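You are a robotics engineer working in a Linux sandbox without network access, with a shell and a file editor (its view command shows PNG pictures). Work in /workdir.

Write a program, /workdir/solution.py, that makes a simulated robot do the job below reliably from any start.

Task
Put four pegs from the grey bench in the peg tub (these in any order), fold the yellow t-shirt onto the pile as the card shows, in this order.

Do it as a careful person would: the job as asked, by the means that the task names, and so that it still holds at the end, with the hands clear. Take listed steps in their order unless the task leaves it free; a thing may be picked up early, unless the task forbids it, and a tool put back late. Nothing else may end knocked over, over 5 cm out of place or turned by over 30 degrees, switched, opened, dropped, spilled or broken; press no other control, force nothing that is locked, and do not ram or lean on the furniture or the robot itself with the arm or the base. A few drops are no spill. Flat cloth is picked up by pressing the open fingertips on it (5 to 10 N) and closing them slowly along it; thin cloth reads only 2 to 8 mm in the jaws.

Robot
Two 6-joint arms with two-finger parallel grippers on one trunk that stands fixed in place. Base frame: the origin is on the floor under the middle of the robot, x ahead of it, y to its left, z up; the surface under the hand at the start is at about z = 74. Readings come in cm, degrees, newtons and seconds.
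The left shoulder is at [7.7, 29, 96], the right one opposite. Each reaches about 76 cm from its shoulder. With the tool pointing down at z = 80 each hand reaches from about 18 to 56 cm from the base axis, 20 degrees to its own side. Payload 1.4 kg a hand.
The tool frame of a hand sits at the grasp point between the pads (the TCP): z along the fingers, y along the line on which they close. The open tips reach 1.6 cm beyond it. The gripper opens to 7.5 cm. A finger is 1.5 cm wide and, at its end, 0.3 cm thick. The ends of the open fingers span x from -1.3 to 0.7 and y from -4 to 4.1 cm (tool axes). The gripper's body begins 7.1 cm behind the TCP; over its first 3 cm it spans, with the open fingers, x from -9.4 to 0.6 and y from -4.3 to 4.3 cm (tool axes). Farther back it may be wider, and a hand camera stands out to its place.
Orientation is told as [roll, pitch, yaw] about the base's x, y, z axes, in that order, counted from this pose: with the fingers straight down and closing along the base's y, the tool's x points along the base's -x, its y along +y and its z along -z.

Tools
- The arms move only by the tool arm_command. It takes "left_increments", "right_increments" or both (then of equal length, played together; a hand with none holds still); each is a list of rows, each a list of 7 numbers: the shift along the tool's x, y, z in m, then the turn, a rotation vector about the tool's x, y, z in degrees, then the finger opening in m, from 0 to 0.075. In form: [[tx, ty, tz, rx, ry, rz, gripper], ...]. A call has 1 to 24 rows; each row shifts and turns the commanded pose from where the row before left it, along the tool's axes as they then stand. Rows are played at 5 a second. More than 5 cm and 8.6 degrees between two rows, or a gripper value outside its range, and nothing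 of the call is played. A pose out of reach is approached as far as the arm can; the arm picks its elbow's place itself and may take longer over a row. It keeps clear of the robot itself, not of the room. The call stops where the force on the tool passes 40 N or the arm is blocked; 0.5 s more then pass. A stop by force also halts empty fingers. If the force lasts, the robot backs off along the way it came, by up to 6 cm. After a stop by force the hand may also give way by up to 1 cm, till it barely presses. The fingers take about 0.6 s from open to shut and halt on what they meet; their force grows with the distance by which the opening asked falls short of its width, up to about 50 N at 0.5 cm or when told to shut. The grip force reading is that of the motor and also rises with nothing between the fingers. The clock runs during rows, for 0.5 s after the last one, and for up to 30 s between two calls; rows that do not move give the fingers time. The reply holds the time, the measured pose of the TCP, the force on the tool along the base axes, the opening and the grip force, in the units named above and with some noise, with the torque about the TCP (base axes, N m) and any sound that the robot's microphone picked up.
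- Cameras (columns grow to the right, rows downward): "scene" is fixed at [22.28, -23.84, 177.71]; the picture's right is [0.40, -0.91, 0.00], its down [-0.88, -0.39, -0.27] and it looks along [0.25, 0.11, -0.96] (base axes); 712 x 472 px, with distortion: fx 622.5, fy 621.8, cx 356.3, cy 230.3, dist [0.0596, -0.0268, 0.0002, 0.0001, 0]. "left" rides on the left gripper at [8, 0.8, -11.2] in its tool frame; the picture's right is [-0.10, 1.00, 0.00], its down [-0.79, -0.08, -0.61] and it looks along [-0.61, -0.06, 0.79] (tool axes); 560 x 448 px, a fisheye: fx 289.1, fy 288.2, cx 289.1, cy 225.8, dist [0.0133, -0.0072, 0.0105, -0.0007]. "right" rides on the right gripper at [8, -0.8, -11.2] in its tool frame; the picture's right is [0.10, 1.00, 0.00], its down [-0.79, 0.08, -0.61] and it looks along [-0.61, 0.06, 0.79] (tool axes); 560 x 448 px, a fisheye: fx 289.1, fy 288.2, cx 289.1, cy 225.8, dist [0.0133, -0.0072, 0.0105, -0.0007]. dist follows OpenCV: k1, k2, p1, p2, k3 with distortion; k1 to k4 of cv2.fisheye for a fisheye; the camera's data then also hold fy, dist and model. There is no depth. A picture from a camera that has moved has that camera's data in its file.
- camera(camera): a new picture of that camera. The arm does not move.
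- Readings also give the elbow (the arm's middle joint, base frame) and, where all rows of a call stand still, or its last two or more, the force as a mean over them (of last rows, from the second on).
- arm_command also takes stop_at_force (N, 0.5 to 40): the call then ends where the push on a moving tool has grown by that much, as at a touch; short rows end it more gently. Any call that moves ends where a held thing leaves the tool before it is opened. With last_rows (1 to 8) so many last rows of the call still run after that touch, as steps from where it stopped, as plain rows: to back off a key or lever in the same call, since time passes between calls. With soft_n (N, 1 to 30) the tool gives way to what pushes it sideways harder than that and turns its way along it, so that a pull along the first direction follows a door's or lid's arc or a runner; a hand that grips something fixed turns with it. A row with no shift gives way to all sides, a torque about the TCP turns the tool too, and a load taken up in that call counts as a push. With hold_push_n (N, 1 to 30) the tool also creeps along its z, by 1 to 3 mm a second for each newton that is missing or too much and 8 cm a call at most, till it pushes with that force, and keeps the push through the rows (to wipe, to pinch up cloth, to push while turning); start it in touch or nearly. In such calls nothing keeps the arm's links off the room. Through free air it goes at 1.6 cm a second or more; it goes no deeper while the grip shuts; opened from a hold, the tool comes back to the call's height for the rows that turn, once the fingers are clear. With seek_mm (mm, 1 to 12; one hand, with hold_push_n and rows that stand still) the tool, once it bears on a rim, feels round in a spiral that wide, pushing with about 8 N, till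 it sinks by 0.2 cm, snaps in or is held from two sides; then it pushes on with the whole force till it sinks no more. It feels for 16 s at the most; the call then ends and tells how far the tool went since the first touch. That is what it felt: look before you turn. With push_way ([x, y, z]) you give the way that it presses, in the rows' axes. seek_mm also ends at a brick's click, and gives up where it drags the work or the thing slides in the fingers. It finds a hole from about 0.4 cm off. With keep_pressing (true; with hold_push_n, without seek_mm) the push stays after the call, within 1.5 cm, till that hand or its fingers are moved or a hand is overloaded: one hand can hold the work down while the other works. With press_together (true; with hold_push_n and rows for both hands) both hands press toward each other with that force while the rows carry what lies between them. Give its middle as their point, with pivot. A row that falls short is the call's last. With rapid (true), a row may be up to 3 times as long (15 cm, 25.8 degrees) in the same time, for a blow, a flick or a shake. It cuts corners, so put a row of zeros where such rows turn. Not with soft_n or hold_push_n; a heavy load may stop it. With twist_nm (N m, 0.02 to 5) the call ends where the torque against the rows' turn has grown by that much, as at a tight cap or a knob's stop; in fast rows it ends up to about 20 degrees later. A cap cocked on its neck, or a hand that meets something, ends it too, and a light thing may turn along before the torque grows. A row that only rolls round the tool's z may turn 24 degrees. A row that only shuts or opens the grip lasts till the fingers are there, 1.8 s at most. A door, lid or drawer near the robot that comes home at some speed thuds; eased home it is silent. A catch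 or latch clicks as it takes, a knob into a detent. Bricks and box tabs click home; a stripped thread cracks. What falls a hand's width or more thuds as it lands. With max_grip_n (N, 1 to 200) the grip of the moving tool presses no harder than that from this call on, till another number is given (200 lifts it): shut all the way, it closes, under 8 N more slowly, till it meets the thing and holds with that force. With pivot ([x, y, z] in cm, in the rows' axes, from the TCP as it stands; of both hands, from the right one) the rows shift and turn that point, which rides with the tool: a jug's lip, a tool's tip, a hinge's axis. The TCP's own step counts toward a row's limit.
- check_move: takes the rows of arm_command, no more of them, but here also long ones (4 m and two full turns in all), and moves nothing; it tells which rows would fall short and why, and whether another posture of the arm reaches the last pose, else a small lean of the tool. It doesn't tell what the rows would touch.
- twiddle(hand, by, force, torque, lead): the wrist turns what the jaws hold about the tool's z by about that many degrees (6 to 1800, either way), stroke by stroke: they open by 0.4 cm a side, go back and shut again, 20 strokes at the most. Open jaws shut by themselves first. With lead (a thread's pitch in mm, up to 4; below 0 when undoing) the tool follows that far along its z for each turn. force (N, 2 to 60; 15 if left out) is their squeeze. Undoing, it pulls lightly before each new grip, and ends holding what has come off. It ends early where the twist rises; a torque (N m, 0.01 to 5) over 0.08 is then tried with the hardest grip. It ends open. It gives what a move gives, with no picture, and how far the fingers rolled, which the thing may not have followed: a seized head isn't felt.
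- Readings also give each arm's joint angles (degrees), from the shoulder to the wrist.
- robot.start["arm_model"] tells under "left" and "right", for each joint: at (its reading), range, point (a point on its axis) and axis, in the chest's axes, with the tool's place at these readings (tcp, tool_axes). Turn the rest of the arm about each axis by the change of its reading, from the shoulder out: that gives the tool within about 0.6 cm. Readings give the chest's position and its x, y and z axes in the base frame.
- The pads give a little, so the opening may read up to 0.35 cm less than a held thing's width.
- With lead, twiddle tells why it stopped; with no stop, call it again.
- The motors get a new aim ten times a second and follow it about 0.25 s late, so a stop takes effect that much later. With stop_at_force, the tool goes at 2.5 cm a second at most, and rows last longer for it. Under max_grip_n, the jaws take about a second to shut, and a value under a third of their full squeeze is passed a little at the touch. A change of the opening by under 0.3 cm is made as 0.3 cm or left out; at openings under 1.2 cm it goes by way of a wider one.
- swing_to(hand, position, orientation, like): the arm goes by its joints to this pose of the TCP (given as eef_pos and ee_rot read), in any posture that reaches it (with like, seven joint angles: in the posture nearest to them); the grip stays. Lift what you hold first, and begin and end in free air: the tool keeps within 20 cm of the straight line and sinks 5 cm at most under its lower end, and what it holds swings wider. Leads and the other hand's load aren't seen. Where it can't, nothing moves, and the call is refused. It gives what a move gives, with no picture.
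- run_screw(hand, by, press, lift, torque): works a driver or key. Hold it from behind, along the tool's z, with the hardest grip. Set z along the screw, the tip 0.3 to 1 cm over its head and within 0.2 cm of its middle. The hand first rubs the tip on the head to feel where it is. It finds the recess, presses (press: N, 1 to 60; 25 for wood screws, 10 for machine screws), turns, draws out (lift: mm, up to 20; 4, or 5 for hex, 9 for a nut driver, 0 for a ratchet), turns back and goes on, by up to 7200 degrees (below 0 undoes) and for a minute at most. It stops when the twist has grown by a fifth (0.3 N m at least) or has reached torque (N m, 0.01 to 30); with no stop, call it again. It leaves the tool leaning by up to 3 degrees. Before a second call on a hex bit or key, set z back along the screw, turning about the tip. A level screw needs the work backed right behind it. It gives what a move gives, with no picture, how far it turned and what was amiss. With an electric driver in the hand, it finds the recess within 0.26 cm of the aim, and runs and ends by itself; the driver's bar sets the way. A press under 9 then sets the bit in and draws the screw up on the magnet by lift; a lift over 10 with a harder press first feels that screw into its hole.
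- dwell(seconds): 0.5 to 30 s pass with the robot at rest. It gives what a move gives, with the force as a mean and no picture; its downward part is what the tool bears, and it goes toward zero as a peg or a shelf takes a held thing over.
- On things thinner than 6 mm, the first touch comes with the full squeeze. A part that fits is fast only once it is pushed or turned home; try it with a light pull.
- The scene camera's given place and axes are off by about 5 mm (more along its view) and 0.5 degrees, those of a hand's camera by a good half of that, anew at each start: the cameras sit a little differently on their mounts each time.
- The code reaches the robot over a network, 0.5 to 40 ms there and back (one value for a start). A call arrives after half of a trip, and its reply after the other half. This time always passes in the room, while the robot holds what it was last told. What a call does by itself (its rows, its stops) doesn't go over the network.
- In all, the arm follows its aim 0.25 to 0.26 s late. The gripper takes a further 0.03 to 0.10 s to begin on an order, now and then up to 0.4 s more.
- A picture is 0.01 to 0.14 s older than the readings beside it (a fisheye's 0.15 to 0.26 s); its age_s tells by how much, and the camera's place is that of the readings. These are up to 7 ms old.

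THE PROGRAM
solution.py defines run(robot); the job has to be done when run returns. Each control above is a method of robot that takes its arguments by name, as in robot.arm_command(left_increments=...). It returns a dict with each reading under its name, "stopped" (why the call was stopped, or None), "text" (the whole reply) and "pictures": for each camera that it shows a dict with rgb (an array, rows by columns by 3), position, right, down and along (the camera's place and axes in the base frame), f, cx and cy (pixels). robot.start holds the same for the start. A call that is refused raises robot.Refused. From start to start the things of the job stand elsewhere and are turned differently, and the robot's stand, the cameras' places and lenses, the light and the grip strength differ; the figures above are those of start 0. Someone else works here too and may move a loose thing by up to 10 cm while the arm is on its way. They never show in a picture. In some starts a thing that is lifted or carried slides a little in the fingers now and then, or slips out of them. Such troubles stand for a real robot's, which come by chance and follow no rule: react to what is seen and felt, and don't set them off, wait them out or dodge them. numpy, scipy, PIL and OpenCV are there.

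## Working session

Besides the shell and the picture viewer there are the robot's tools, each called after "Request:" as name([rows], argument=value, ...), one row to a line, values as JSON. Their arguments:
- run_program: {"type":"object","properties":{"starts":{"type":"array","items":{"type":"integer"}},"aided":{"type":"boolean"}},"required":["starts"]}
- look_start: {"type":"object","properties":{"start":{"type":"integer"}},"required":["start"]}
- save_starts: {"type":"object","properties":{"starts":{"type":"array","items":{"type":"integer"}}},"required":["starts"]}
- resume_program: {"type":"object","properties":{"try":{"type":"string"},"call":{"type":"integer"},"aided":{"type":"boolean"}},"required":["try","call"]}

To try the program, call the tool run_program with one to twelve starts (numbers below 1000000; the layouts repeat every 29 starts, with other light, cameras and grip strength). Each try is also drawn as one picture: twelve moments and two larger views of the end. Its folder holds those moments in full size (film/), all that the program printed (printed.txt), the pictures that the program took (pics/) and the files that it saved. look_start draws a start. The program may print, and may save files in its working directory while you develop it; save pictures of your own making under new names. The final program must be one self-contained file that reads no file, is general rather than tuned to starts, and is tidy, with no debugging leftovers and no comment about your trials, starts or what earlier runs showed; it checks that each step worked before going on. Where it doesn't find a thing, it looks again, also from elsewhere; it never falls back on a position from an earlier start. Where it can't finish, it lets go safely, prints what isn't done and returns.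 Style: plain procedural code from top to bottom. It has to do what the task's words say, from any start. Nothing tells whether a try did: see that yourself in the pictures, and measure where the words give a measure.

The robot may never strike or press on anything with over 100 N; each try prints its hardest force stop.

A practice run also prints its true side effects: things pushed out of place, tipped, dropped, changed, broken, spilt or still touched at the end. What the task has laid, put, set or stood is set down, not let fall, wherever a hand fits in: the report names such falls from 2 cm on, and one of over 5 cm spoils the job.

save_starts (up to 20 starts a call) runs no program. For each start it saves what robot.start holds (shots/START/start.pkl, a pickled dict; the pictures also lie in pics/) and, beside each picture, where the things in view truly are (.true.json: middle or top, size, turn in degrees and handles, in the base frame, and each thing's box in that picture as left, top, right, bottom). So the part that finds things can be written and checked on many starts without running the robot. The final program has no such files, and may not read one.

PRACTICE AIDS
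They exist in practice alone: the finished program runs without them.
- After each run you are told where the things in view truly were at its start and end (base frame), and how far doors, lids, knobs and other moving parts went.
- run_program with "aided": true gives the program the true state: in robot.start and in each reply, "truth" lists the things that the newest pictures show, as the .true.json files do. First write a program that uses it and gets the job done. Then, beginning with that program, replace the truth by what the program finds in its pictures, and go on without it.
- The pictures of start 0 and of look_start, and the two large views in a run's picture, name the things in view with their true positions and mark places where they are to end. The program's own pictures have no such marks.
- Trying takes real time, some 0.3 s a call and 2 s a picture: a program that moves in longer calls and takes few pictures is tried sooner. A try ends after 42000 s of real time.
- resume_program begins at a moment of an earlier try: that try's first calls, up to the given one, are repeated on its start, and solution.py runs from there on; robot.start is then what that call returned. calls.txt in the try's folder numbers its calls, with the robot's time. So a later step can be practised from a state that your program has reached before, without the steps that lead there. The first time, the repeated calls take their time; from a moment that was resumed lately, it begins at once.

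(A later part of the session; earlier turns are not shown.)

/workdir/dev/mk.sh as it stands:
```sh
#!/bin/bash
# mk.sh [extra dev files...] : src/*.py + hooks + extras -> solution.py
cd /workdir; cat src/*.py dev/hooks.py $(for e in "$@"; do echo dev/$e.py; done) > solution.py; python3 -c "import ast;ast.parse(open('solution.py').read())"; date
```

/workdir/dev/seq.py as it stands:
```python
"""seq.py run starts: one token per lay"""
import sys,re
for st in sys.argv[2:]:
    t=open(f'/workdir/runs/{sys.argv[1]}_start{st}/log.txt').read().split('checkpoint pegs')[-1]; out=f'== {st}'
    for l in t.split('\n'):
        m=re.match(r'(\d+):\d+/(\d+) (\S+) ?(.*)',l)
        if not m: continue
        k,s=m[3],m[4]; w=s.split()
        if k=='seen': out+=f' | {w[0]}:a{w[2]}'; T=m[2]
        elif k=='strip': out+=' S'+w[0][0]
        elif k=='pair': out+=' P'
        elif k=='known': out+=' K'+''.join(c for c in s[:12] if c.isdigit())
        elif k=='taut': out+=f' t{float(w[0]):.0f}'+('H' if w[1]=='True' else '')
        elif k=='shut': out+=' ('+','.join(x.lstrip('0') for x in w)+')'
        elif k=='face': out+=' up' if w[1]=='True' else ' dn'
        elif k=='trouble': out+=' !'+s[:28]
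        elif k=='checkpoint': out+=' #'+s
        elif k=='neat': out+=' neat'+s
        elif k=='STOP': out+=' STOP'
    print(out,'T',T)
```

View /workdir/tmp/s.png

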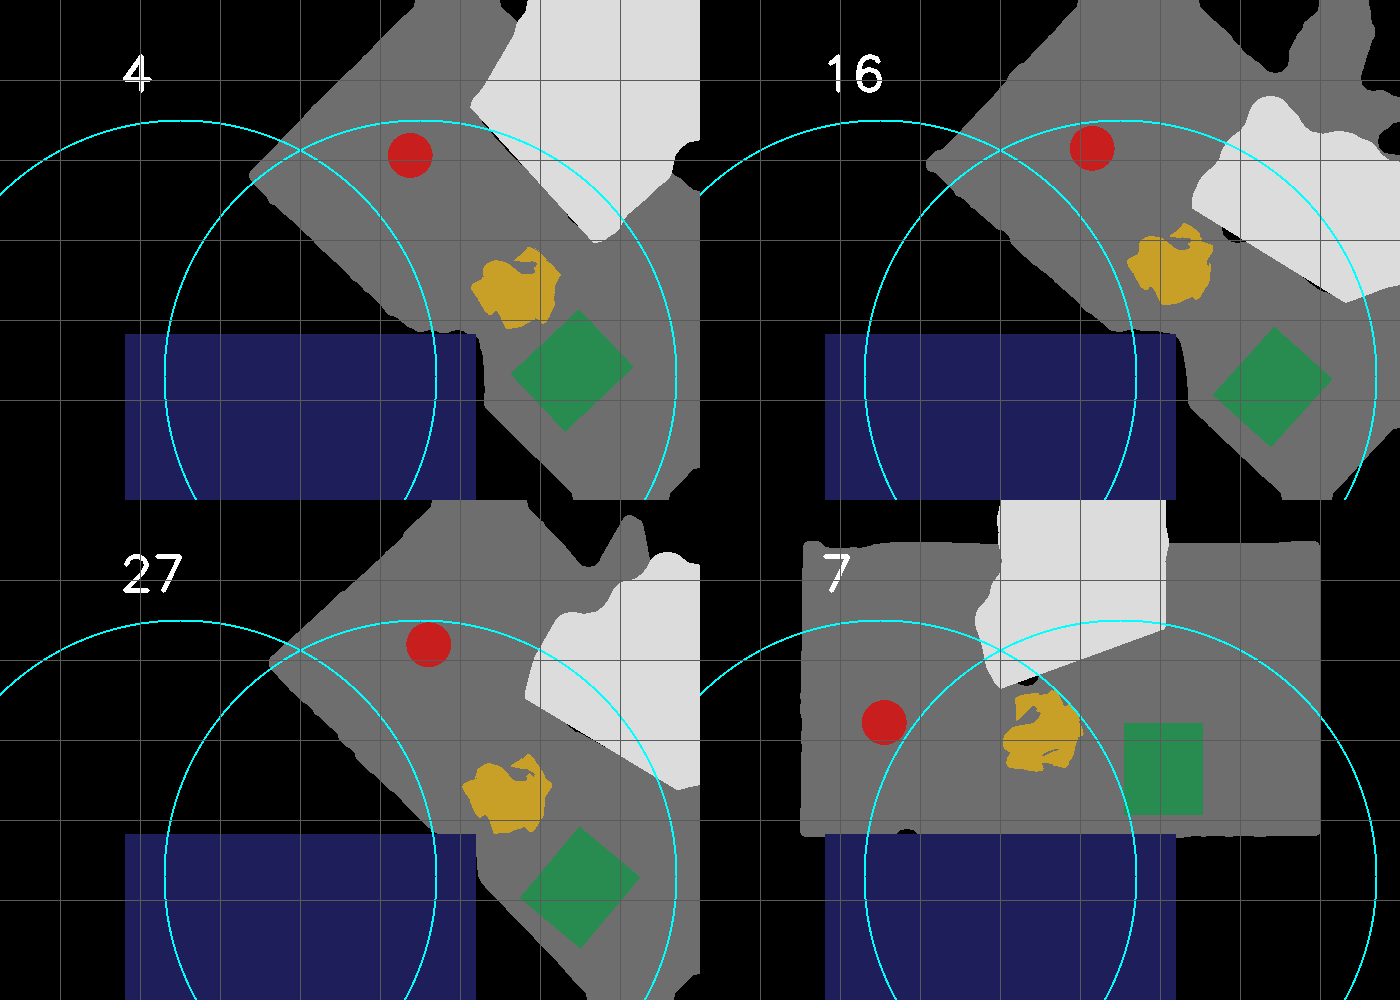

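```bash
cd /workdir && rm -rf tmp/src_053 && cp -r src tmp/src_053 && dev/mk.sh
```

```text
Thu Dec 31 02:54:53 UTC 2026
```

Request:
run_program(starts=[261,262,266,267,270,273,275,276,279,280,284,289], aided=true)

```text
start 261: the program ran to its end; ended at 2054 s after 1284 calls; force stops 0; side effects: wash pile was pushed out of place; wash tee is still touched; picture: runs/053_start261/film.png
truly, at the start (base frame, cm): peg middle [39.5, -3.7, 74.8], turned -45.0 degrees; peg tub middle [59.6, 7.1, 76.3], turned 25.0 degrees; peg middle [34.8, 4.5, 74.8], turned -1.0 degrees; peg middle [43.5, 14.0, 74.8], turned 28.0 degrees; peg middle [33.0, 10.7, 74.8], turned 17.0 degrees; yellow t-shirt middle [53.1, -33.8, 76.2], its own corners (two of the hem, then the upper outer ends) [[49.2, -37.7, 74.3], [53.3, -33.1, 74.2], [58.3, -38.5, 74.1], [45.1, -24.5, 74.2]], the middle of its top edge [56.2, -29.0, 74.2], 22% lying open
truly, at the end (base frame, cm): peg tub middle [64.9, 26.7, 76.3], turned 23.0 degrees; peg middle [64.4, 25.9, 75.2], turned -21.0 degrees; peg middle [65.1, 28.0, 76.8], turned -23.0 degrees; peg middle [64.2, 26.4, 76.8], turned -23.0 degrees; yellow t-shirt middle [45.9, -35.5, 79.9], its own corners (two of the hem, then the upper outer ends) [[50.2, -27.0, 78.9], [55.4, -36.6, 78.8], [52.2, -38.4, 80.0], [48.5, -34.6, 80.1]], the middle of its top edge [56.2, -29.4, 78.3], 27% lying open; folded green t-shirt middle [47.6, -35.0, 77.1], turned -63.0 degrees; folded blue t-shirt middle [47.6, -34.7, 75.0], turned -60.0 degrees; folding card middle [81.1, -25.4, 87.3], turned -76.0 degrees

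start 262: the program ran to its end; ended at 1917 s after 1158 calls; force stops 0; side effects: wash pile was pushed out of place; wash tee is still touched; picture: runs/053_start262/film.png
truly, at the start (base frame, cm): peg middle [68.5, -7.5, 74.8], turned -54.0 degrees; peg tub middle [52.6, -13.1, 76.3], turned -148.0 degrees; peg middle [38.6, 0.4, 74.8], turned -15.0 degrees; peg middle [33.0, -13.2, 74.8], turned -1.0 degrees; peg middle [48.5, 5.4, 74.8], turned -8.0 degrees; yellow t-shirt middle [56.3, -35.1, 76.2], its own corners (two of the hem, then the upper outer ends) [[51.2, -37.3, 74.3], [56.8, -34.6, 74.2], [59.4, -41.4, 74.1], [52.3, -23.5, 74.2]], the middle of its top edge [61.0, -31.8, 74.2], 22% lying open
truly, at the end (base frame, cm): peg middle [73.8, 21.8, 75.2], turned 12.0 degrees; peg tub middle [74.0, 21.8, 76.3], turned -153.0 degrees; peg middle [74.3, 20.2, 75.2], turned 12.0 degrees; peg middle [73.5, 23.5, 75.2], turned 11.0 degrees; peg middle [73.5, 20.4, 76.8], turned -9.0 degrees; yellow t-shirt middle [39.9, -1.8, 74.7], its own corners (two of the hem, then the upper outer ends) [[49.7, 2.3, 75.3], [33.5, 20.9, 74.2], [57.7, 9.6, 74.4], [32.4, -23.2, 74.9]], the middle of its top edge [48.2, -14.3, 75.3], 53% lying open

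start 266: the program ran to its end; ended at 1982 s after 1215 calls; force stops 0; side effects: wash tee is still touched; picture: runs/053_start266/film.png
truly, at the start (base frame, cm): peg middle [44.8, 17.2, 74.8], turned -28.0 degrees; peg tub middle [67.0, 2.3, 76.3], turned 35.0 degrees; peg middle [50.0, 2.7, 74.8], turned 16.0 degrees; peg middle [38.4, 0.0, 74.8], turned -18.0 degrees; peg middle [53.2, 9.8, 74.8], turned -45.0 degrees; yellow t-shirt middle [65.0, -27.7, 76.2], its own corners (two of the hem, then the upper outer ends) [[60.9, -31.5, 74.3], [65.2, -27.0, 74.2], [70.0, -32.6, 74.1], [57.2, -18.2, 74.2]], the middle of its top edge [68.2, -22.9, 74.2], 22% lying open
truly, at the end (base frame, cm): peg tub middle [72.9, 28.1, 76.3], turned 35.0 degrees; peg middle [72.2, 26.8, 75.2], turned -26.0 degrees; peg middle [71.9, 28.2, 76.8], turned -33.0 degrees; peg middle [71.9, 26.3, 76.8], turned -33.0 degrees; yellow t-shirt middle [68.3, -0.6, 100.1], its own corners (two of the hem, then the upper outer ends) [[66.4, 14.1, 78.8], [65.2, -13.5, 80.4], [66.8, -21.0, 106.5], [66.1, 19.4, 105.8]], the middle of its top edge [71.5, -1.2, 102.1], 17% lying open; folding card middle [85.4, -34.6, 87.3], turned -83.0 degrees

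start 267: the program ran to its end; ended at 659 s after 494 calls; force stops 0; side effects: none; picture: runs/053_start267/film.png
truly, at the start (base frame, cm): peg middle [39.4, 22.2, 74.8], turned 3.0 degrees; peg tub middle [68.9, 15.8, 76.3], turned 2.0 degrees; peg middle [34.0, 31.6, 74.8], turned -5.0 degrees; peg middle [50.3, 36.9, 74.8], turned 57.0 degrees; peg middle [49.0, 8.5, 74.8], turned -23.0 degrees; yellow t-shirt middle [58.4, -14.6, 76.2], its own corners (two of the hem, then the upper outer ends) [[53.6, -17.4, 74.3], [58.7, -14.0, 74.2], [62.3, -20.4, 74.1], [52.8, -3.6, 74.2]], the middle of its top edge [62.6, -10.6, 74.2], 22% lying open
truly, at the end (base frame, cm): peg middle [76.4, 13.8, 75.2], turned -9.0 degrees; peg tub middle [76.1, 14.0, 76.3], turned 6.0 degrees; peg middle [76.1, 15.7, 75.2], turned -4.0 degrees; peg middle [76.5, 14.9, 76.8], turned -7.0 degrees; peg middle [74.1, 12.2, 77.4], turned -14.0 degrees; yellow t-shirt middle [58.4, -14.6, 76.2], its own corners (two of the hem, then the upper outer ends) [[53.6, -17.4, 74.3], [58.7, -14.0, 74.2], [62.3, -20.4, 74.1], [52.8, -3.6, 74.2]], the middle of its top edge [62.6, -10.6, 74.2], 22% lying open
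Stopped, as not all four pegs are in the tub. Not done: put the pegs in the tub; fold the shirt; lay it on the pile.

start 270: the program ran to its end; ended at 903 s after 571 calls; force stops 0; side effects: none; picture: runs/053_start270/film.png
truly, at the start (base frame, cm): peg middle [40.2, -1.7, 74.8], turned 25.0 degrees; peg tub middle [34.9, -12.8, 76.3], turned 95.0 degrees; peg middle [41.0, 19.5, 74.8], turned 12.0 degrees; peg middle [30.9, -0.5, 74.8], turned 15.0 degrees; peg middle [52.1, 11.6, 74.8], turned -124.0 degrees; yellow t-shirt middle [44.8, -33.7, 76.2], its own corners (two of the hem, then the upper outer ends) [[41.0, -37.7, 74.3], [45.0, -33.0, 74.2], [50.2, -38.2, 74.1], [36.5, -24.6, 74.2]], the middle of its top edge [47.8, -28.7, 74.2], 22% lying open; folded green t-shirt middle [45.1, -58.1, 77.1], turned -93.0 degrees; folded blue t-shirt middle [45.0, -59.2, 75.0], turned -96.0 degrees
truly, at the end (base frame, cm): peg middle [72.0, 28.3, 75.2], turned 116.0 degrees; peg tub middle [70.8, 27.5, 76.3], turned 89.0 degrees; peg middle [70.8, 27.1, 75.2], turned -64.0 degrees; peg middle [70.5, 27.6, 76.8], turned -70.0 degrees; peg middle [69.2, 26.6, 75.2], turned 117.0 degrees; yellow t-shirt middle [48.7, -58.1, 81.5], its own corners (two of the hem, then the upper outer ends) [[48.3, -55.0, 78.3], [43.4, -58.7, 78.3], [50.2, -57.1, 79.6], [49.9, -57.0, 78.3]], the middle of its top edge [46.0, -65.9, 78.3], 16% lying open; folded green t-shirt middle [45.0, -58.5, 77.1], turned -85.0 degrees; folded blue t-shirt middle [45.2, -58.8, 75.0], turned -87.0 degrees
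Stopped, as the pile is not back in its place. Not done: put the pile back.

start 273: the program ran to its end; ended at 1723 s after 1041 calls; force stops 0; side effects: wash pile was pushed out of place; picture: runs/053_start273/film.png
truly, at the start (base frame, cm): peg middle [41.0, -2.9, 74.8], turned 29.0 degrees; peg tub middle [68.2, 3.5, 76.3], turned -162.0 degrees; peg middle [46.5, -10.3, 74.8], turned 172.0 degrees; peg middle [42.1, 7.0, 74.8], turned 8.0 degrees; peg middle [45.5, 14.6, 74.8], turned -25.0 degrees; yellow t-shirt middle [53.2, -33.0, 76.2], its own corners (two of the hem, then the upper outer ends) [[47.9, -34.6, 74.3], [53.7, -32.4, 74.2], [55.7, -39.5, 74.1], [50.3, -21.0, 74.2]], the middle of its top edge [58.2, -30.0, 74.2], 22% lying open
truly, at the end (base frame, cm): peg middle [68.6, 5.8, 75.2], turned -18.0 degrees; peg tub middle [68.0, 4.3, 76.3], turned -148.0 degrees; peg middle [68.6, 4.0, 75.2], turned 162.0 degrees; peg middle [67.4, 5.5, 76.8], turned -9.0 degrees; peg middle [67.2, 2.6, 75.2], turned -18.0 degrees; yellow t-shirt middle [55.9, -59.0, 79.9], its own corners (two of the hem, then the upper outer ends) [[63.1, -57.4, 79.8], [62.9, -66.2, 79.0], [65.5, -65.1, 78.9], [59.5, -53.5, 79.8]], the middle of its top edge [66.4, -57.1, 78.3], 28% lying open

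start 275: the program ran to its end; ended at 2043 s after 1256 calls; force stops 0; side effects: none; picture: runs/053_start275/film.png
truly, at the start (base frame, cm): peg middle [31.4, 6.5, 74.8], turned 8.0 degrees; peg tub middle [63.2, 17.6, 76.3], turned 102.0 degrees; peg middle [28.4, 24.5, 74.8], turned -6.0 degrees; peg middle [39.8, 14.8, 74.8], turned 27.0 degrees; peg middle [51.0, 5.5, 74.8], turned 142.0 degrees; yellow t-shirt middle [44.6, -19.5, 76.2], its own corners (two of the hem, then the upper outer ends) [[39.7, -22.2, 74.3], [44.9, -18.9, 74.2], [48.3, -25.4, 74.1], [39.3, -8.4, 74.2]], the middle of its top edge [48.9, -15.7, 74.2], 22% lying open
truly, at the end (base frame, cm): peg middle [64.2, 18.5, 75.2], turned -31.0 degrees; peg tub middle [63.3, 16.9, 76.3], turned 91.0 degrees; peg middle [62.5, 15.0, 75.2], turned 155.0 degrees; peg middle [64.3, 18.4, 76.8], turned 153.0 degrees; peg middle [62.7, 16.8, 75.2], turned -26.0 degrees; yellow t-shirt middle [43.3, -47.2, 79.6], its own corners (two of the hem, then the upper outer ends) [[47.3, -46.9, 80.1], [47.4, -52.3, 79.5], [50.1, -51.1, 78.8], [44.6, -47.2, 80.0]], the middle of its top edge [56.6, -48.3, 77.7], 29% lying open; folded green t-shirt middle [44.4, -48.2, 77.1], turned -95.0 degrees; folded blue t-shirt middle [44.5, -48.7, 75.0], turned -95.0 degrees

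start 276: the program ran to its end; ended at 1468 s after 915 calls; force stops 0; side effects: none; picture: runs/053_start276/film.png
truly, at the start (base frame, cm): peg middle [41.6, 3.1, 74.8], turned 22.0 degrees; peg tub middle [60.8, 19.2, 76.3], turned 124.0 degrees; peg middle [43.6, 22.1, 74.8], turned -4.0 degrees; peg middle [51.1, -5.3, 74.8], turned -164.0 degrees; peg middle [44.8, 17.5, 74.8], turned 16.0 degrees; yellow t-shirt middle [53.5, -18.7, 76.2], its own corners (two of the hem, then the upper outer ends) [[49.2, -22.1, 74.3], [53.8, -18.0, 74.2], [58.2, -23.9, 74.1], [46.5, -8.6, 74.2]], the middle of its top edge [57.1, -14.1, 74.2], 22% lying open
truly, at the end (base frame, cm): peg middle [60.6, 19.9, 75.2], turned 175.0 degrees; peg tub middle [60.4, 18.1, 76.3], turned 124.0 degrees; peg middle [60.2, 16.6, 75.2], turned -4.0 degrees; peg middle [60.8, 18.2, 75.2], turned -3.0 degrees; peg middle [59.9, 17.8, 76.8], turned -2.0 degrees; yellow t-shirt middle [61.5, -58.2, 79.8], its own corners (two of the hem, then the upper outer ends) [[66.2, -57.5, 78.9], [67.9, -61.9, 78.9], [67.5, -59.1, 78.5], [66.4, -57.8, 78.6]], the middle of its top edge [73.1, -54.9, 78.4], 29% lying open

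start 279: the program ran to its end; ended at 1944 s after 1234 calls; force stops 0; side effects: wash tee is still touched; picture: runs/053_start279/film.png
truly, at the start (base frame, cm): peg middle [42.9, 23.0, 74.8], turned 4.0 degrees; peg tub middle [58.9, 18.7, 76.3], turned 109.0 degrees; peg middle [38.2, 18.9, 74.8], turned -6.0 degrees; peg middle [37.5, 1.0, 74.8], turned 8.0 degrees; peg middle [47.2, 31.4, 74.8], turned 4.0 degrees; yellow t-shirt middle [56.8, -9.5, 76.2], its own corners (two of the hem, then the upper outer ends) [[52.8, -13.4, 74.3], [57.0, -8.8, 74.2], [62.0, -14.3, 74.1], [48.8, -0.1, 74.2]], the middle of its top edge [60.0, -4.7, 74.2], 22% lying open
truly, at the end (base frame, cm): peg tub middle [63.7, 42.2, 76.3], turned 106.0 degrees; peg middle [63.9, 41.2, 75.2], turned -17.0 degrees; peg middle [63.9, 43.3, 76.8], turned -20.0 degrees; peg middle [63.6, 40.9, 76.8], turned -32.0 degrees; yellow t-shirt middle [69.7, -1.7, 102.5], its own corners (two of the hem, then the upper outer ends) [[68.3, 14.0, 84.5], [69.8, -16.6, 82.1], [69.1, -21.4, 106.1], [67.2, 17.8, 108.0]], the middle of its top edge [71.6, -1.1, 102.1], 15% lying open; folding card middle [86.2, -17.1, 87.3], turned -82.0 degrees

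start 280: the program ran to its end; ended at 1616 s after 1046 calls; force stops 2, the hardest at 67 N; side effects: none; picture: runs/053_start280/film.png
truly, at the start (base frame, cm): peg middle [51.3, 19.7, 74.8], turned 132.0 degrees; peg tub middle [49.3, 1.1, 76.3], turned -68.0 degrees; peg middle [38.5, 23.5, 74.8], turned -15.0 degrees; peg middle [32.8, 15.8, 74.8], turned 25.0 degrees; peg middle [35.0, 7.7, 74.8], turned -34.0 degrees; yellow t-shirt middle [49.5, -28.4, 76.2], its own corners (two of the hem, then the upper outer ends) [[44.1, -29.8, 74.3], [50.0, -27.9, 74.2], [51.6, -35.1, 74.1], [47.3, -16.3, 74.2]], the middle of its top edge [54.6, -25.8, 74.2], 22% lying open
truly, at the end (base frame, cm): peg middle [51.0, 1.5, 75.2], turned -48.0 degrees; peg tub middle [49.6, 0.1, 76.3], turned -86.0 degrees; peg middle [49.7, -0.2, 75.2], turned -53.0 degrees; peg middle [49.6, 0.9, 76.8], turned -58.0 degrees; peg middle [48.1, -0.9, 75.2], turned 125.0 degrees; yellow t-shirt middle [43.5, -62.3, 79.5], its own corners (two of the hem, then the upper outer ends) [[49.0, -59.2, 79.4], [49.8, -70.3, 79.1], [49.1, -66.5, 78.6], [49.5, -63.3, 79.2]], the middle of its top edge [54.5, -64.1, 79.0], 30% lying open; folded green t-shirt middle [45.3, -63.5, 77.1], turned -104.0 degrees; folded blue t-shirt middle [45.2, -64.1, 75.0], turned -104.0 degrees

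start 284: the program ran to its end; ended at 1602 s after 978 calls; force stops 0; side effects: none; picture: runs/053_start284/film.png
truly, at the start (base frame, cm): peg middle [53.8, -0.9, 74.8], turned 29.0 degrees; peg tub middle [44.5, 16.0, 76.3], turned -90.0 degrees; peg middle [30.0, 23.8, 74.8], turned -14.0 degrees; peg middle [32.8, 10.3, 74.8], turned 92.0 degrees; peg middle [41.6, 27.3, 74.8], turned -176.0 degrees; yellow t-shirt middle [48.2, -28.5, 76.2], its own corners (two of the hem, then the upper outer ends) [[42.7, -29.5, 74.3], [48.7, -28.1, 74.2], [49.8, -35.4, 74.1], [46.9, -16.3, 74.2]], the middle of its top edge [53.5, -26.3, 74.2], 22% lying open
truly, at the end (base frame, cm): peg middle [45.4, 16.3, 75.2], turned 161.0 degrees; peg tub middle [45.6, 16.1, 76.3], turned -79.0 degrees; peg middle [45.1, 14.2, 75.2], turned -11.0 degrees; peg middle [45.3, 16.0, 76.8], turned 151.0 degrees; peg middle [44.5, 14.1, 76.8], turned -26.0 degrees; yellow t-shirt middle [41.5, -54.8, 79.6], its own corners (two of the hem, then the upper outer ends) [[46.9, -50.7, 79.3], [46.2, -56.8, 79.3], [49.5, -58.0, 78.3], [44.4, -50.2, 79.8]], the middle of its top edge [53.5, -52.5, 78.3], 30% lying open; folded green t-shirt middle [41.8, -54.8, 77.1], turned -85.0 degrees; folded blue t-shirt middle [42.2, -55.1, 75.0], turned -86.0 degrees

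start 289: the program ran to its end; ended at 1531 s after 965 calls; force stops 0; side effects: none; picture: runs/053_start289/film.png
truly, at the start (base frame, cm): peg middle [54.3, 23.5, 74.8], turned -125.0 degrees; peg tub middle [54.6, 43.3, 76.3], turned -12.0 degrees; peg middle [40.1, 18.8, 74.8], turned 12.0 degrees; peg middle [40.4, 44.7, 74.8], turned -2.0 degrees; peg middle [37.6, 33.5, 74.8], turned 20.0 degrees; yellow t-shirt middle [57.5, 1.4, 76.2], its own corners (two of the hem, then the upper outer ends) [[52.1, 0.0, 74.3], [58.0, 2.0, 74.2], [59.7, -5.2, 74.1], [55.1, 13.5, 74.1]], the middle of its top edge [62.6, 4.1, 74.2], 22% lying open; folded green t-shirt middle [48.8, -29.2, 77.1], turned -94.0 degrees; folded blue t-shirt middle [48.6, -30.5, 75.0], turned -97.0 degrees
truly, at the end (base frame, cm): peg middle [54.4, 44.9, 75.2], turned 14.0 degrees; peg tub middle [54.6, 43.3, 76.3], turned -12.0 degrees; peg middle [55.2, 42.4, 75.2], turned 13.0 degrees; peg middle [54.6, 44.9, 76.8], turned -170.0 degrees; peg middle [55.2, 42.4, 76.8], turned 15.0 degrees; yellow t-shirt middle [49.5, -29.2, 79.4], its own corners (two of the hem, then the upper outer ends) [[54.7, -29.0, 79.7], [53.5, -34.5, 79.2], [58.8, -36.6, 78.0], [55.1, -25.5, 79.7]], the middle of its top edge [61.3, -27.9, 76.2], 31% lying open
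```

```bash
cd /workdir; python3 dev/seq.py 053 261 262 266 267 270 273 275 276 279 280 284 289; for s in 261 262 266 270 273 275 276 279 280 284 289; do echo "== $s"; grep -E "checkpoint (flat|hem|pile|home)|verdict|neat| out |edges of stack|trouble|Error|Trouble|STOP| off " runs/053_start$s/log.txt | cut -c1-110 | sed 's/checkpoint/CK/' | tr '\n' '|' | cut -c1-1900; echo; done
```

```text
== 261 | 1:a315 Sr (.2) | 2:a366 Sr (.2) | 3:a533 P (.3,.4) t50 | 4:a828 P (.0,.4) (.3,.4) t45 | 5:a902 dn (.2,.4) t32H | 6:a1218 #flat (.3) | 7:a1008 (.4) | 8:a930 (.2) | 9:a751 (.6) | 10:a622 #sides (.3,.3) | 11:a330 #hem neat[20.0,18.8] 87.6 #docked (.6,.4) | 12:a386 #pile neat[23.0,19.5] 85.9 | 13:a384 | 14:a382 | 15:a347 #home Sr (.7) Sr (.0) (.4) | 16:a378 Sr (.5) | 17:a540 Sr (.5) | 18:a563 P (.4,.6) t46 | 19:a772 P (.2,.6) t44 | 20:a1001 dn (.0,.3) (.4,.3) t31H | 21:a1271 #flat (.4) | 22:a1094 (.4) | 23:a957 (.3) | 24:a743 (.3) STOP | 25:a582 #sides (.3,.2) | 26:a286 #hem neat[17.5,17.5] 93.5 | 27:a299 Sr (.4) | 28:a360 Sr (.3) | 29:a572 P (.6,.4) t45 | 30:a992 dn (.3,.5) t29H | 31:a1312 #flat (.2) | 32:a1093 (.4) | 33:a992 (.2) | 34:a805 (.4) | 35:a671 #sides (.3,.2) | 36:a336 #hem neat[19.8,19.0] 89.3 #docked (.6,.8) T 8118
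== 262 | 1:a302 Sr (.1) (.4) | 2:a388 Sr (.3) | 3:a537 P (.5,.6) t48 | 4:a827 P (.4,.5) t45 | 5:a910 dn (.3,.5) t28H | 6:a1324 #flat (.3) | 7:a1152 (.4) | 8:a1031 (.3) | 9:a827 (.6) | 10:a669 #sides (.3,.2) | 11:a353 #hem neat[20.8,18.6] 91.5 #docked (.5,.6) | 12:a343 #pile neat[21.0,18.7] 87.2 | 13:a350 | 14:a342 | 15:a311 #home Sr (.2) | 16:a405 Sl (.2) | 17:a680 Sr (.2) | 18:a486 P (.7,.3) t42 | 19:a568 P (.6,.3) t35 | 20:a449 P (.5,.2) t33 | 21:a1123 up K21 (.4,.3) t51 | 22:a883 P (.2,.5) t33H | 23:a1255 K23 (.0,.2) (.4,.2) t36 | 24:a874 P (.2,.4) t30H | 25:a1044 K23 (.2,.2) t39 | 26:a905 P (.4,.3) t29H | 27:a1159 K23 (.2,.2) t37 | 28:a329 Sr (.2) | 29:a634 P (.6,.3) t48 | 30:a801 P (.4,.2) T 8346
== 266 | 1:a326 Sr (.4) | 2:a449 Sr (.3) | 3:a582 P (.6,.5) t41 | 4:a741 P (.3,.4) t44 | 5:a983 dn (.3,.3) t29H | 6:a1147 #flat (.3) | 7:a992 (.2) | 8:a874 (.3) | 9:a689 (.4) | 10:a571 #sides (.3,.2) | 11:a305 #hem neat[18.7,18.0] 90.5 #docked (.6,.6) | 12:a375 #pile neat[23.3,18.1] 88.7 | 13:a375 | 14:a375 #home Sr (.4) | 15:a476 Sl (.2) | 16:a582 Sr (.6) | 17:a559 P (.3,.6) t45 | 18:a888 P (.4,.3) t46 | 19:a933 dn (.4,.5) t28H | 20:a1176 #flat (.5) | 21:a1023 (.4) | 22:a920 (.2) | 23:a744 (.4) | 24:a672 #sides (.4,.2) | 25:a351 #hem neat[20.2,19.5] 89.1 #docked (.6,.3) | 26:a440 #pile | 27:a438 | 28:a435 #home Sr (.8) Sr (.2) | 29:a457 Sr (.3) | 30:a447 Sr (.4) | 31:a650 P (.2,.3) t48 | 32:a910 P (.3,.5) t48 | 33:a888 dn (.4,.2) t28H | 34:a1180 Sr (.4) | 35:a640 P (.3,.4) t48 | 36:a742 P (.3,.5) T 8242
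== 267 #known !a peg was missed STOP !a move fell short T 8242
== 270 | 1:a315 Sr (.2) | 2:a473 Sr (.3) | 3:a672 P (.3,.4) t48 | 4:a789 P (.6,.6) t41 | 5:a767 dn (.2,.3) t32H | 6:a1328 #flat (.2) | 7:a1140 (.4) | 8:a1002 (.2) | 9:a851 (.4) | 10:a682 #sides (.3,.2) | 11:a381 #hem neat[22.0,19.5] 89.1 #docked (.6,.6) | 12:a460 #pile | 13:a244 | 14:a287 T 3489
== 273 | 1:a309 Sr (.2) | 2:a469 Sr (.3) | 3:a640 P (.3,.4) t45 | 4:a793 P (.4,.5) t42 | 5:a851 dn (.3,.2) t29H | 6:a1190 K23 (.6,.7) t42 | 7:a1078 dn (.3,.2) t31H | 8:a1261 #flat (.3) | 9:a1049 (.5) | 10:a914 (.3) | 11:a758 (.3) | 12:a607 #sides (.1,.2) STOP !stopped in row 3 (left hand) | 13:a634 Sr (.3) | 14:a473 Sr (.4) | 15:a536 P (.2,.4) t31H | 16:a630 P (.4,.6) t45 | 17:a977 P (.4,.2) t45 | 18:a929 dn (.3,.4) t29H | 19:a1263 #flat (.5) | 20:a1053 (.4) | 21:a927 (.2) | 22:a730 (.3) | 23:a617 #sides (.2,.2) | 24:a335 #hem neat[20.1,18.6] 89.6 #docked (.6,.4) | 25:a374 #pile neat[22.2,20.3] 83.1 | 26:a367 | 27:a361 #home T 6844
== 275 | 1:a299 Sr (.2) | 2:a510 Sr (.3) | 3:a514 P (.5,.4) t47 | 4:a813 P (.3,.6) t43 | 5:a867 P (.5,.2) t49 | 6:a728 P (.6,.3) t45 | 7:a969 dn (.5,.4) t28H | 8:a1314 #flat (.2) | 9:a1172 (.3) | 10:a1029 (.4) | 11:a840 (.3) | 12:a694 #sides (.3,.2) | 13:a357 #hem neat[20.8,19.3] 89.3 #docked (.7,.6) | 14:a363 #pile neat[21.8,18.5] 90.2 | 15:a365 #home Sr (.4) | 16:a443 Sr (.2) | 17:a522 P (.5,.3) t44 | 18:a658 P (.4,.7) t45 | 19:a973 dn (.3,.5) t30H | 20:a1344 Sr (.3) | 21:a537 P (.4,.4) t45 | 22:a635 P (.3,.4) t38 | 23:a839 dn (.5,.4) t27H | 24:a1292 #flat (.3) | 25:a1115 (.4) | 26:a959 (.3) | 27:a776 (.3) | 28:a660 #sides (.2,.4) | 29:a357 #hem neat[21.9,17.9] 91.0 #docked (.9,.6) | 30:a375 #pile neat[22.5,18.4] 90.6 | 31:a381 #home T 7885
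== 276 | 1:a314 Sr (.4) | 2:a546 Sr (.3) | 3:a498 P (.3,.4) t49 | 4:a867 P (.4,.6) t44 | 5:a920 dn (.2,.2) t30H | 6:a1261 #flat (.4) | 7:a1070 (.2) | 8:a988 (.2) | 9:a804 (.3) | 10:a643 #sides (.2,.2) | 11:a344 #hem neat[19.5,19.5] 90.5 #docked (.6,.6) STOP | 12:a361 #pile neat[21.9,18.8] 87.8 | 13:a359 | 14:a342 #home Sr (.2) | 15:a440 Sl (.2) | 16:a416 Sl (.5) | 17:a598 P (.3,.4) t45 | 18:a973 dn (.3,.3) t29H | 19:a1343 #flat (.3) | 20:a1169 (.2) STOP | 21:a1040 (.4) | 22:a830 (.2) | 23:a687 #sides (.2,.2) | 24:a370 #hem neat[21.5,19.2] 89.5 #docked (.6,.5) | 25:a387 #pile neat[21.7,19.8] 90.2 | 26:a390 | 27:a356 #home T 6185
== 279 | 1:a300 Sl (.0) (.3) | 2:a557 Sl (.4) | 3:a550 P (.3,.6) t46 | 4:a742 P (.4,.4) t41 | 5:a820 dn (.2,.2) t30H | 6:a1160 #flat (.2) | 7:a981 (.3) | 8:a908 (.3) | 9:a750 (.2) | 10:a607 #sides (.2,.2) | 11:a315 #hem neat[21.3,18.2] 81.1 #docked (.6,.4) | 12:a407 #pile neat[22.6,21.3] 84.9 | 13:a407 | 14:a401 #home Sr (.3) | 15:a391 Sl (.3) | 16:a420 Sl (.3) | 17:a567 Sl (.8) Sl (.4) | 18:a522 P (.6,.3) t48 | 19:a796 P (.6,.2) t39 | 20:a743 P (.4,.4) t27H | 21:a1165 K23 (.5,.3) t40 | 22:a1027 dn (.3,.2) t29H | 23:a1195 K23 (.4,.4) t40 | 24:a1072 dn (.2,.2) t30H | 25:a1200 #flat (.0) (.3) | 26:a1060 (.2) STOP | 27:a959 (.2) | 28:a788 (.4) | 29:a674 #sides (.2,.3) | 30:a357 #hem neat[20.2,19.8] 89.3 #docked (.5,.5) | 31:a400 #pile neat[22.0,21.0] 86.7 | 32:a406 | 33:a402 #home Sr (.8) Sr (.3) | 34:a471 Sr (.4) | 35:a582 P (.4,.5) t50 | 36:a788 P (.4,.3) T 8276
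== 280 | 1:a286 Sr (.2) | 2:a581 Sr (.2) | 3:a491 P (.3,.3) t42 | 4:a696 P (.3,.3) t39 | 5:a751 P (.4,.3) t48 | 6:a929 dn (.2,.4) t30H | 7:a1132 Sl STOP (.2) | 8:a510 P (.4,.4) t47 | 9:a664 P (.3,.6) t44 | 10:a928 dn STOP STOP (.3,.2) t30H | 11:a1158 #flat (.3) | 12:a1093 (.3) | 13:a943 (.4) | 14:a802 (.3) | 15:a625 #sides (.2,.2) | 16:a249 #hem neat[18.1,14.9] 92.7 | 17:a260 Sr (.7) Sl (.5) | 18:a478 Sl (.3) | 19:a481 P (.3,.3) t48 | 20:a755 P (.4,.8) t42 | 21:a855 dn (.3,.5) t31H | 22:a1237 #flat (.3) | 23:a1051 (.6) | 24:a963 (.3) | 25:a794 (.3) | 26:a663 #sides STOP (.3,.3) | 27:a346 #hem neat[20.5,19.8] 85.5 #docked (.7,.5) | 28:a377 #pile neat[21.5,20.0] 87.9 | 29:a388 | 30:a389 | 31:a389 #home T 7185
== 284 | 1:a310 Sr (.2) | 2:a520 Sr (.4) | 3:a610 P (.4,.6) t50 | 4:a929 P (.3,.8) t43 | 5:a989 dn (.3,.2) t32H | 6:a1307 #flat (.3) | 7:a1154 (.4) | 8:a1015 (.3) | 9:a828 (.4) | 10:a665 #sides (.3,.1) | 11:a366 #hem neat[22.0,18.8] 88.8 #docked (.6,.7) | 12:a377 #pile neat[22.5,19.5] 85.9 | 13:a374 | 14:a383 #home Sr (.3) | 15:a427 Sr (.4) | 16:a572 Sr (.4) | 17:a622 P (.3,.3) t51 | 18:a935 P (.3,.6) t41 | 19:a941 dn (.3,.3) t31H | 20:a1360 #flat (.3) | 21:a1155 (.4) | 22:a1051 (.3) | 23:a861 (.4) | 24:a666 #sides (.3,.2) | 25:a380 #hem neat[23.2,18.0] 90.9 #docked (.6,.6) | 26:a390 #pile neat[22.8,18.8] 90.8 | 27:a388 | 28:a388 #home T 6411
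== 289 | 1:a302 Sl (.3) | 2:a487 Sl (.4) | 3:a564 P (.4,.4) t48 | 4:a899 P (.4,.5) t45 | 5:a948 dn (.3,.3) t29H | 6:a1227 #flat (.4) | 7:a1090 (.5) | 8:a942 (.3) | 9:a784 (.7) | 10:a646 #sides (.3,.2) | 11:a356 #hem neat[20.5,18.8] 92.7 #docked (.6,.6) | 12:a383 #pile neat[22.2,19.3] 89.5 #home Sr (.3) | 13:a396 Sr (.4) | 14:a588 Sr (.2) | 15:a596 P (.3,.4) t44 | 16:a960 up Sr (.4) | 17:a523 P (.6,.3) t43 | 18:a730 P (.4,.3) t44 | 19:a904 dn (.3,.2) t27H | 20:a1170 K23 (.6,.4) t39 | 21:a1110 dn (.3,.3) t29H | 22:a1218 #flat (.2) | 23:a1073 (.3) | 24:a952 (.3) | 25:a788 (.6) | 26:a658 #sides (.2,.2) | 27:a357 #hem neat[20.5,19.2] 90.7 #docked (.6,.5) | 28:a390 #pile neat[22.0,19.8] 89.7 #home T 7083
== 261
125:174/217 trouble a peg was missed|434:644/1749 CK flat|554:830/2384 CK hem|554:830/2384 neat [20.0,18.8] 87.6|554:830/2384 out [0.8,1.3] [0.8,1.4]|610:924/2802 off [-0.8,0.8] -5.8|610:924/2802 CK pile|610:924/2802 edges of stack [-12.2,-9.2] [11.6,10.3]|610:924/2802 neat [23.0,19.5] 85.9|610:924/2802 out [1.4,1.1] [1.8,0.6]|649:979/3108 CK home|649:979/3108 out [2.0,0.4] [1.1,1.2]|649:979/3108 verdict True|848:1326/5723 CK flat|946:1480/6256 STOP None ["left hand out of reach, approached as far as the arm can: row 1 (row 1: the arm woul|980:1539/6545 CK hem|980:1539/6545 neat [17.5,17.5] 93.5|1100:1755/7532 CK flat|1237:1975/8118 CK hem|1237:1975/8118 neat [19.8,19.0] 89.3|1237:1975/8118 out [0.8,0.5] [1.3,0.5]|    if time.time() - T0 > LIMIT: raise TimeoutError|TimeoutError|

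== 262
395:602/2028 CK flat|543:857/2801 CK hem|543:857/2801 neat [20.8,18.6] 91.5|543:857/2801 out [0.9,0.6] [0.6,0.6]|599:954/3493 off [-0.6,0.7] -9.5|599:954/3493 CK pile|599:954/3493 edges of stack [-11.0,-9.0] [10.8,10.1]|599:954/3493 neat [21.0,18.7] 87.2|599:954/3493 out [1.0,0.7] [1.1,0.7]|635:1011/3654 CK home|635:1011/3654 out [1.7,0.7] [0.8,1.1]|635:1011/3654 verdict True|    if time.time() - T0 > LIMIT: raise TimeoutError|TimeoutError|

== 266
361:537/1762 CK flat|483:735/2360 CK hem|483:735/2360 neat [18.7,18.0] 90.5|483:735/2360 out [0.6,1.0] [0.7,0.5]|528:806/2675 off [0.3,-0.7] 1.9|528:806/2675 CK pile|528:806/2675 edges of stack [-11.3,-10.2] [13.7,8.4]|528:806/2675 neat [23.3,18.1] 88.7|528:806/2675 out [0.9,0.9] [1.9,0.9]|553:845/2774 CK home|553:845/2774 out [2.3,0.7] [0.8,1.1]|553:845/2774 verdict True|737:1173/4990 CK flat|870:1418/5846 CK hem|870:1418/5846 neat [20.2,19.5] 89.1|870:1418/5846 out [0.8,1.5] [0.8,0.8]|919:1494/6196 off [0.7,-1.3] 4.3|919:1494/6196 CK pile|919:1494/6196 edges of stack [-10.6,-12.3] [12.6,10.0]|947:1536/6318 CK home|947:1536/6319 verdict False|    if time.time() - T0 > LIMIT: raise TimeoutError|TimeoutError|

== 270
207:294/345 trouble the tub has no free way|364:575/1876 CK flat|494:778/2465 CK hem|494:778/2465 neat [22.0,19.5] 89.1|494:778/2465 out [0.7,0.9] [1.2,0.6]|545:862/3268 off [7.5,4.6] -25.6|545:862/3268 CK pile|545:862/3269 edges of stack [-9.7,-7.4] [21.9,17.3]|    raise Trouble("the pile is not back in its place")|<run_path>.Trouble: the pile is not back in its place|

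== 273
459:728/2491 CK flat|586:940/3246 STOP stopped in row 3 (left hand): the held thing left the tool; the commanded pose is now the me|586:940/3246 trouble stopped in row 3 (left hand): the held thing left the tool; the commanded pose is now the|816:1339/5547 CK flat|952:1570/6407 CK hem|952:1570/6407 neat [20.1,18.6] 89.6|952:1570/6407 out [0.8,0.6] [1.1,0.7]|995:1647/6757 off [-0.3,-1.0] -0.2|995:1647/6757 CK pile|995:1647/6757 edges of stack [-11.1,-11.2] [11.2,9.0]|995:1647/6757 neat [22.2,20.3] 83.1|995:1647/6757 out [1.0,1.1] [1.2,0.9]|1021:1689/6844 CK home|1021:1689/6844 out [0.9,1.2] [1.3,1.0]|1021:1689/6844 verdict True|

== 275
156:212/257 trouble a peg was missed|209:279/313 trouble a peg was missed|578:878/2666 CK flat|704:1092/3569 CK hem|704:1092/3569 neat [20.8,19.3] 89.3|704:1092/3569 out [1.7,0.8] [1.0,0.7]|742:1162/3998 off [-0.1,-0.1] 0.5|742:1162/3998 CK pile|742:1162/3998 edges of stack [-10.5,-9.5] [11.1,9.2]|742:1162/3998 neat [21.8,18.5] 90.2|742:1162/3998 out [1.5,0.7] [1.0,0.5]|753:1180/4053 CK home|753:1180/4053 out [1.5,0.8] [0.8,0.5]|753:1180/4053 verdict True|1052:1699/6889 CK flat|1188:1932/7525 CK hem|1188:1932/7526 neat [21.9,17.9] 91.0|1188:1932/7526 out [0.7,1.0] [1.3,0.6]|1224:1993/7836 off [0.3,0.6] 2.2|1224:1993/7836 CK pile|1224:1993/7837 edges of stack [-10.7,-8.5] [12.8,9.7]|1224:1993/7837 neat [22.5,18.4] 90.6|1224:1993/7837 out [0.7,0.5] [1.8,0.7]|1235:2011/7885 CK home|1235:2011/7885 out [1.8,0.5] [0.8,0.5]|1235:2011/7885 verdict True|

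== 276
356:530/1787 CK flat|492:764/2481 CK hem|492:764/2481 neat [19.5,19.5] 90.5|492:764/2481 out [0.8,0.5] [1.5,0.5]|528:828/2990 STOP None ['left hand out of reach, approached as far as the arm can: row 1 (row 1: the arm is st|540:845/3041 off [-0.9,-0.5] 1.3|540:845/3041 CK pile|540:845/3041 edges of stack [-11.6,-10.1] [10.8,8.7]|540:845/3041 neat [21.9,18.8] 87.8|540:845/3041 out [0.9,0.9] [1.5,0.6]|562:878/3223 CK home|562:878/3223 out [0.9,0.7] [2.0,1.2]|562:878/3223 verdict True|692:1109/4817 CK flat|731:1169/4993 STOP None ["right hand out of reach, approached as far as the arm can: row 3 (row 3: the arm wou|823:1319/5523 CK hem|823:1319/5523 neat [21.5,19.2] 89.5|823:1319/5523 out [0.5,1.3] [1.2,0.8]|872:1405/6049 off [0.1,0.3] -3.1|872:1405/6049 CK pile|872:1405/6049 edges of stack [-10.5,-9.3] [11.2,10.2]|872:1405/6049 neat [21.7,19.8] 90.2|872:1405/6049 out [0.8,0.7] [1.0,0.8]|894:1434/6186 CK home|894:1434/6186 out [0.9,1.3] [1.5,0.7]|894:1434/6186 verdict True|

== 279
380:549/1703 CK flat|496:704/2282 CK hem|496:704/2282 neat [21.3,18.2] 81.1|496:704/2282 out [1.6,1.1] [0.9,1.1]|540:776/2606 off [-0.5,-0.0] -1.6|540:776/2606 CK pile|540:776/2606 edges of stack [-11.7,-11.0] [10.9,10.4]|540:776/2606 neat [22.6,21.3] 84.9|565:814/2705 CK home|565:814/2705 verdict False|926:1450/6446 CK flat|968:1514/6631 STOP None ["right hand out of reach, approached as far as the arm can: row 3 (row 3: the arm wou|1051:1632/7034 CK hem|1051:1632/7034 neat [20.2,19.8] 89.3|1051:1632/7034 out [1.2,1.0] [1.0,0.5]|1095:1713/7329 off [0.1,0.7] -2.5|1095:1713/7329 CK pile|1095:1713/7329 edges of stack [-10.8,-10.1] [11.5,10.9]|1095:1713/7329 neat [22.0,21.0] 86.7|1117:1749/7462 CK home|1117:1749/7462 verdict False|    if time.time() - T0 > LIMIT: raise TimeoutError|TimeoutError|

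== 280
407:619/2126 STOP stopped in row 8 (left hand): the arm was blocked; the commanded pose is now the measured on|516:796/3060 STOP stopped in row 4 (left hand): the force on the tool passed its limit at 67 N (the readings a|517:797/3090 STOP stopped in row 4 (left hand): the force on the tool passed its limit at 43 N (the readings a|546:841/3433 CK flat|653:989/4161 CK hem|653:989/4161 neat [18.1,14.9] 92.7|821:1275/6070 CK flat|910:1390/6498 STOP stopped in row 10 (left hand): the arm was blocked; the commanded pose is now the measured |933:1428/6699 CK hem|933:1428/6699 neat [20.5,19.8] 85.5|933:1428/6699 out [0.7,1.0] [0.8,1.7]|992:1520/7029 off [-1.1,0.1] 9.9|992:1520/7029 CK pile|992:1520/7029 edges of stack [-12.0,-9.4] [10.5,9.9]|992:1520/7029 neat [21.5,20.0] 87.9|992:1520/7029 out [1.2,0.5] [1.0,0.8]|1025:1576/7185 CK home|1025:1576/7185 out [1.0,1.1] [0.7,0.8]|1025:1576/7185 verdict True|

== 284
361:546/1781 CK flat|492:765/2493 CK hem|492:765/2493 neat [22.0,18.8] 88.8|492:765/2493 out [1.0,0.5] [1.2,1.0]|540:854/3229 off [-0.1,-0.7] -2.4|540:854/3229 CK pile|540:854/3229 edges of stack [-11.0,-10.2] [11.6,9.2]|540:854/3229 neat [22.5,19.5] 85.9|540:854/3229 out [0.9,0.9] [1.4,1.0]|562:890/3340 CK home|562:890/3340 out [1.0,0.8] [0.8,0.9]|562:890/3340 verdict True|749:1226/5301 CK flat|885:1453/5958 CK hem|885:1453/5958 neat [23.2,18.0] 90.9|885:1453/5958 out [1.2,1.0] [1.5,0.5]|936:1532/6324 off [0.2,-0.4] -3.7|936:1532/6324 CK pile|936:1532/6324 edges of stack [-11.2,-10.0] [11.8,8.7]|936:1532/6324 neat [22.8,18.8] 90.8|936:1532/6324 out [1.2,0.6] [1.0,0.8]|958:1569/6411 CK home|958:1569/6411 out [0.6,0.5] [1.3,0.6]|958:1569/6411 verdict True|

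== 289
348:525/1756 CK flat|464:689/2460 CK hem|464:689/2460 neat [20.5,18.8] 92.7|464:689/2460 out [0.8,0.8] [1.2,0.5]|487:736/2788 off [1.1,0.1] -1.6|487:736/2788 CK pile|487:736/2788 edges of stack [-10.0,-9.3] [12.5,9.6]|487:736/2788 neat [22.2,19.3] 89.5|487:736/2788 out [1.2,0.8] [0.9,0.7]|487:736/2788 CK home|487:736/2788 out [1.2,0.8] [0.9,0.7]|487:736/2788 verdict True|821:1318/6202 CK flat|937:1476/6819 CK hem|937:1476/6819 neat [20.5,19.2] 90.7|937:1476/6819 out [0.8,1.0] [1.2,0.5]|960:1522/7083 off [0.7,0.2] 0.8|960:1522/7083 CK pile|960:1522/7083 edges of stack [-10.0,-9.5] [12.1,10.1]|960:1522/7083 neat [22.0,19.8] 89.7|960:1522/7083 out [1.1,0.7] [0.7,0.6]|960:1522/7083 CK home|960:1522/7083 out [1.1,0.7] [0.7,0.6]|960:1522/7083 verdict True|
```

```bash
cd /workdir; for s in 261 262 266 267 270 279 289; do stat -c '%y %n' runs/053_start$s/log.txt runs/053_start$s/film.png; done; stat -c '%y %n' solution.py; grep -v -E "press|anchor| pile " runs/053_start267/log.txt | cut -c1-230
```

```text
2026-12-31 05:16:46.184718320 +0000 runs/053_start261/log.txt
1970-01-01 00:00:00.000000000 +0000 runs/053_start261/film.png
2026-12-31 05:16:43.772718232 +0000 runs/053_start262/log.txt
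1970-01-01 00:00:00.000000000 +0000 runs/053_start262/film.png
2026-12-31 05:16:17.436717269 +0000 runs/053_start266/log.txt
1970-01-01 00:00:00.000000000 +0000 runs/053_start266/film.png
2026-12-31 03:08:07.488436208 +0000 runs/053_start267/log.txt
1970-01-01 00:00:00.000000000 +0000 runs/053_start267/film.png
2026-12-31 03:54:14.232537330 +0000 runs/053_start270/log.txt
1970-01-01 00:00:00.000000000 +0000 runs/053_start270/film.png
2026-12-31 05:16:26.776717611 +0000 runs/053_start279/log.txt
1970-01-01 00:00:00.000000000 +0000 runs/053_start279/film.png
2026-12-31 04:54:30.337306255 +0000 runs/053_start289/log.txt
1970-01-01 00:00:00.000000000 +0000 runs/053_start289/film.png
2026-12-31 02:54:53.274252141 +0000 solution.py
80:104/99 lagging right [1.8,-0.3,0.3] [-10.0,57.6,37.3,80.1,90.7,-62.3] [-10.1,57.8,36.5,76.3,90.6,-62.0]
98:122/164 calibrated 21 0.2 [0.1,1.3,-2.3,5.6,0.7,1.1,-0.2,0.2,0.1,-0.6,1.9,-0.8,4.8,0.6,-2.7,0.1,-0.1,-0.0] [48.9,-41.3,77.3]
102:141/185 checkpoint known
102:141/193 pegs 0 [47.3,7.5] [48.8,36.8] [37.9,22.4] [32.2,31.5] [61.2,-7.0]
105:147/199 peg left [47.6,8.4] 157.2 27.0 [[49.0, 8.5, 74.8]]
112:155/204 took 0.0 [-0.1,0.0,-0.0]
112:155/204 trouble a peg was missed
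120:163/212 peg left [48.7,36.9] 56.2 27.0 [[50.3, 36.9, 74.8]]
123:168/215 took 1.5 [0.0,0.1,0.1]
127:172/221 tub [68.4,15.8] 1.5 [[68.9, 15.8, 76.3]]
129:176/224 drop [-0.0,0.0,0.3]
134:181/229 peg left [37.7,22.0] -177.9 14.0 [[39.4, 22.2, 74.8]]
137:186/232 took 1.5 [-0.1,0.0,-0.0]
141:190/238 tub [68.7,15.8] 1.5 [[69.2, 15.9, 76.3]]
143:193/242 drop [1.5,-0.5,1.8]
145:195/246 drop [0.1,0.1,0.4]
150:201/253 peg left [32.5,31.6] 175.2 33.3 [[34.0, 31.6, 74.8]]
153:206/257 took 1.5 [0.0,-0.1,-0.1]
157:210/264 tub [69.9,15.2] 1.5 [[70.4, 15.2, 76.3]]
159:213/267 drop [-0.0,-0.0,0.2]
214:282/330 pegs 3 [41.8,4.1]
217:288/335 peg left [42.1,3.8] 153.3 16.4 [[43.4, 4.0, 74.8]]
220:292/339 took 1.5 [-0.0,-0.0,0.0]
224:296/345 tub [69.8,14.9] 1.5 [[70.4, 15.2, 76.3]]
226:299/349 drop [1.5,-0.5,2.0]
228:302/353 drop [1.2,-0.3,1.7]
230:304/358 drop [1.3,-0.4,2.1]
232:307/362 drop [1.4,-0.5,2.0]
234:309/365 drop [1.8,-0.8,2.4]
235:311/367 STOP None ["left hand out of reach, approached as far as the arm can: row 1 (row 1: the arm can't take that pose from this posture; short by 0.0 cm and 6.0 degrees)"] [-15.5,71.3,47.2,17.5,88.5,-1.6]
235:311/367 trouble a move fell short
286:373/429 pegs 3
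326:428/480 pegs 3
370:487/540 pegs 3
408:541/593 pegs 3
452:600/653 pegs 3
490:655/700 Traceback (most recent call last):
  File "solution.py", line 2255, in run
    stow_pegs(views)
    ~~~~~~~~~^^^^^^^
  File "solution.py", line 1028, in stow_pegs
    raise Trouble("not all four pegs are in the tub")
<run_path>.Trouble: not all four pegs are in the tub
```

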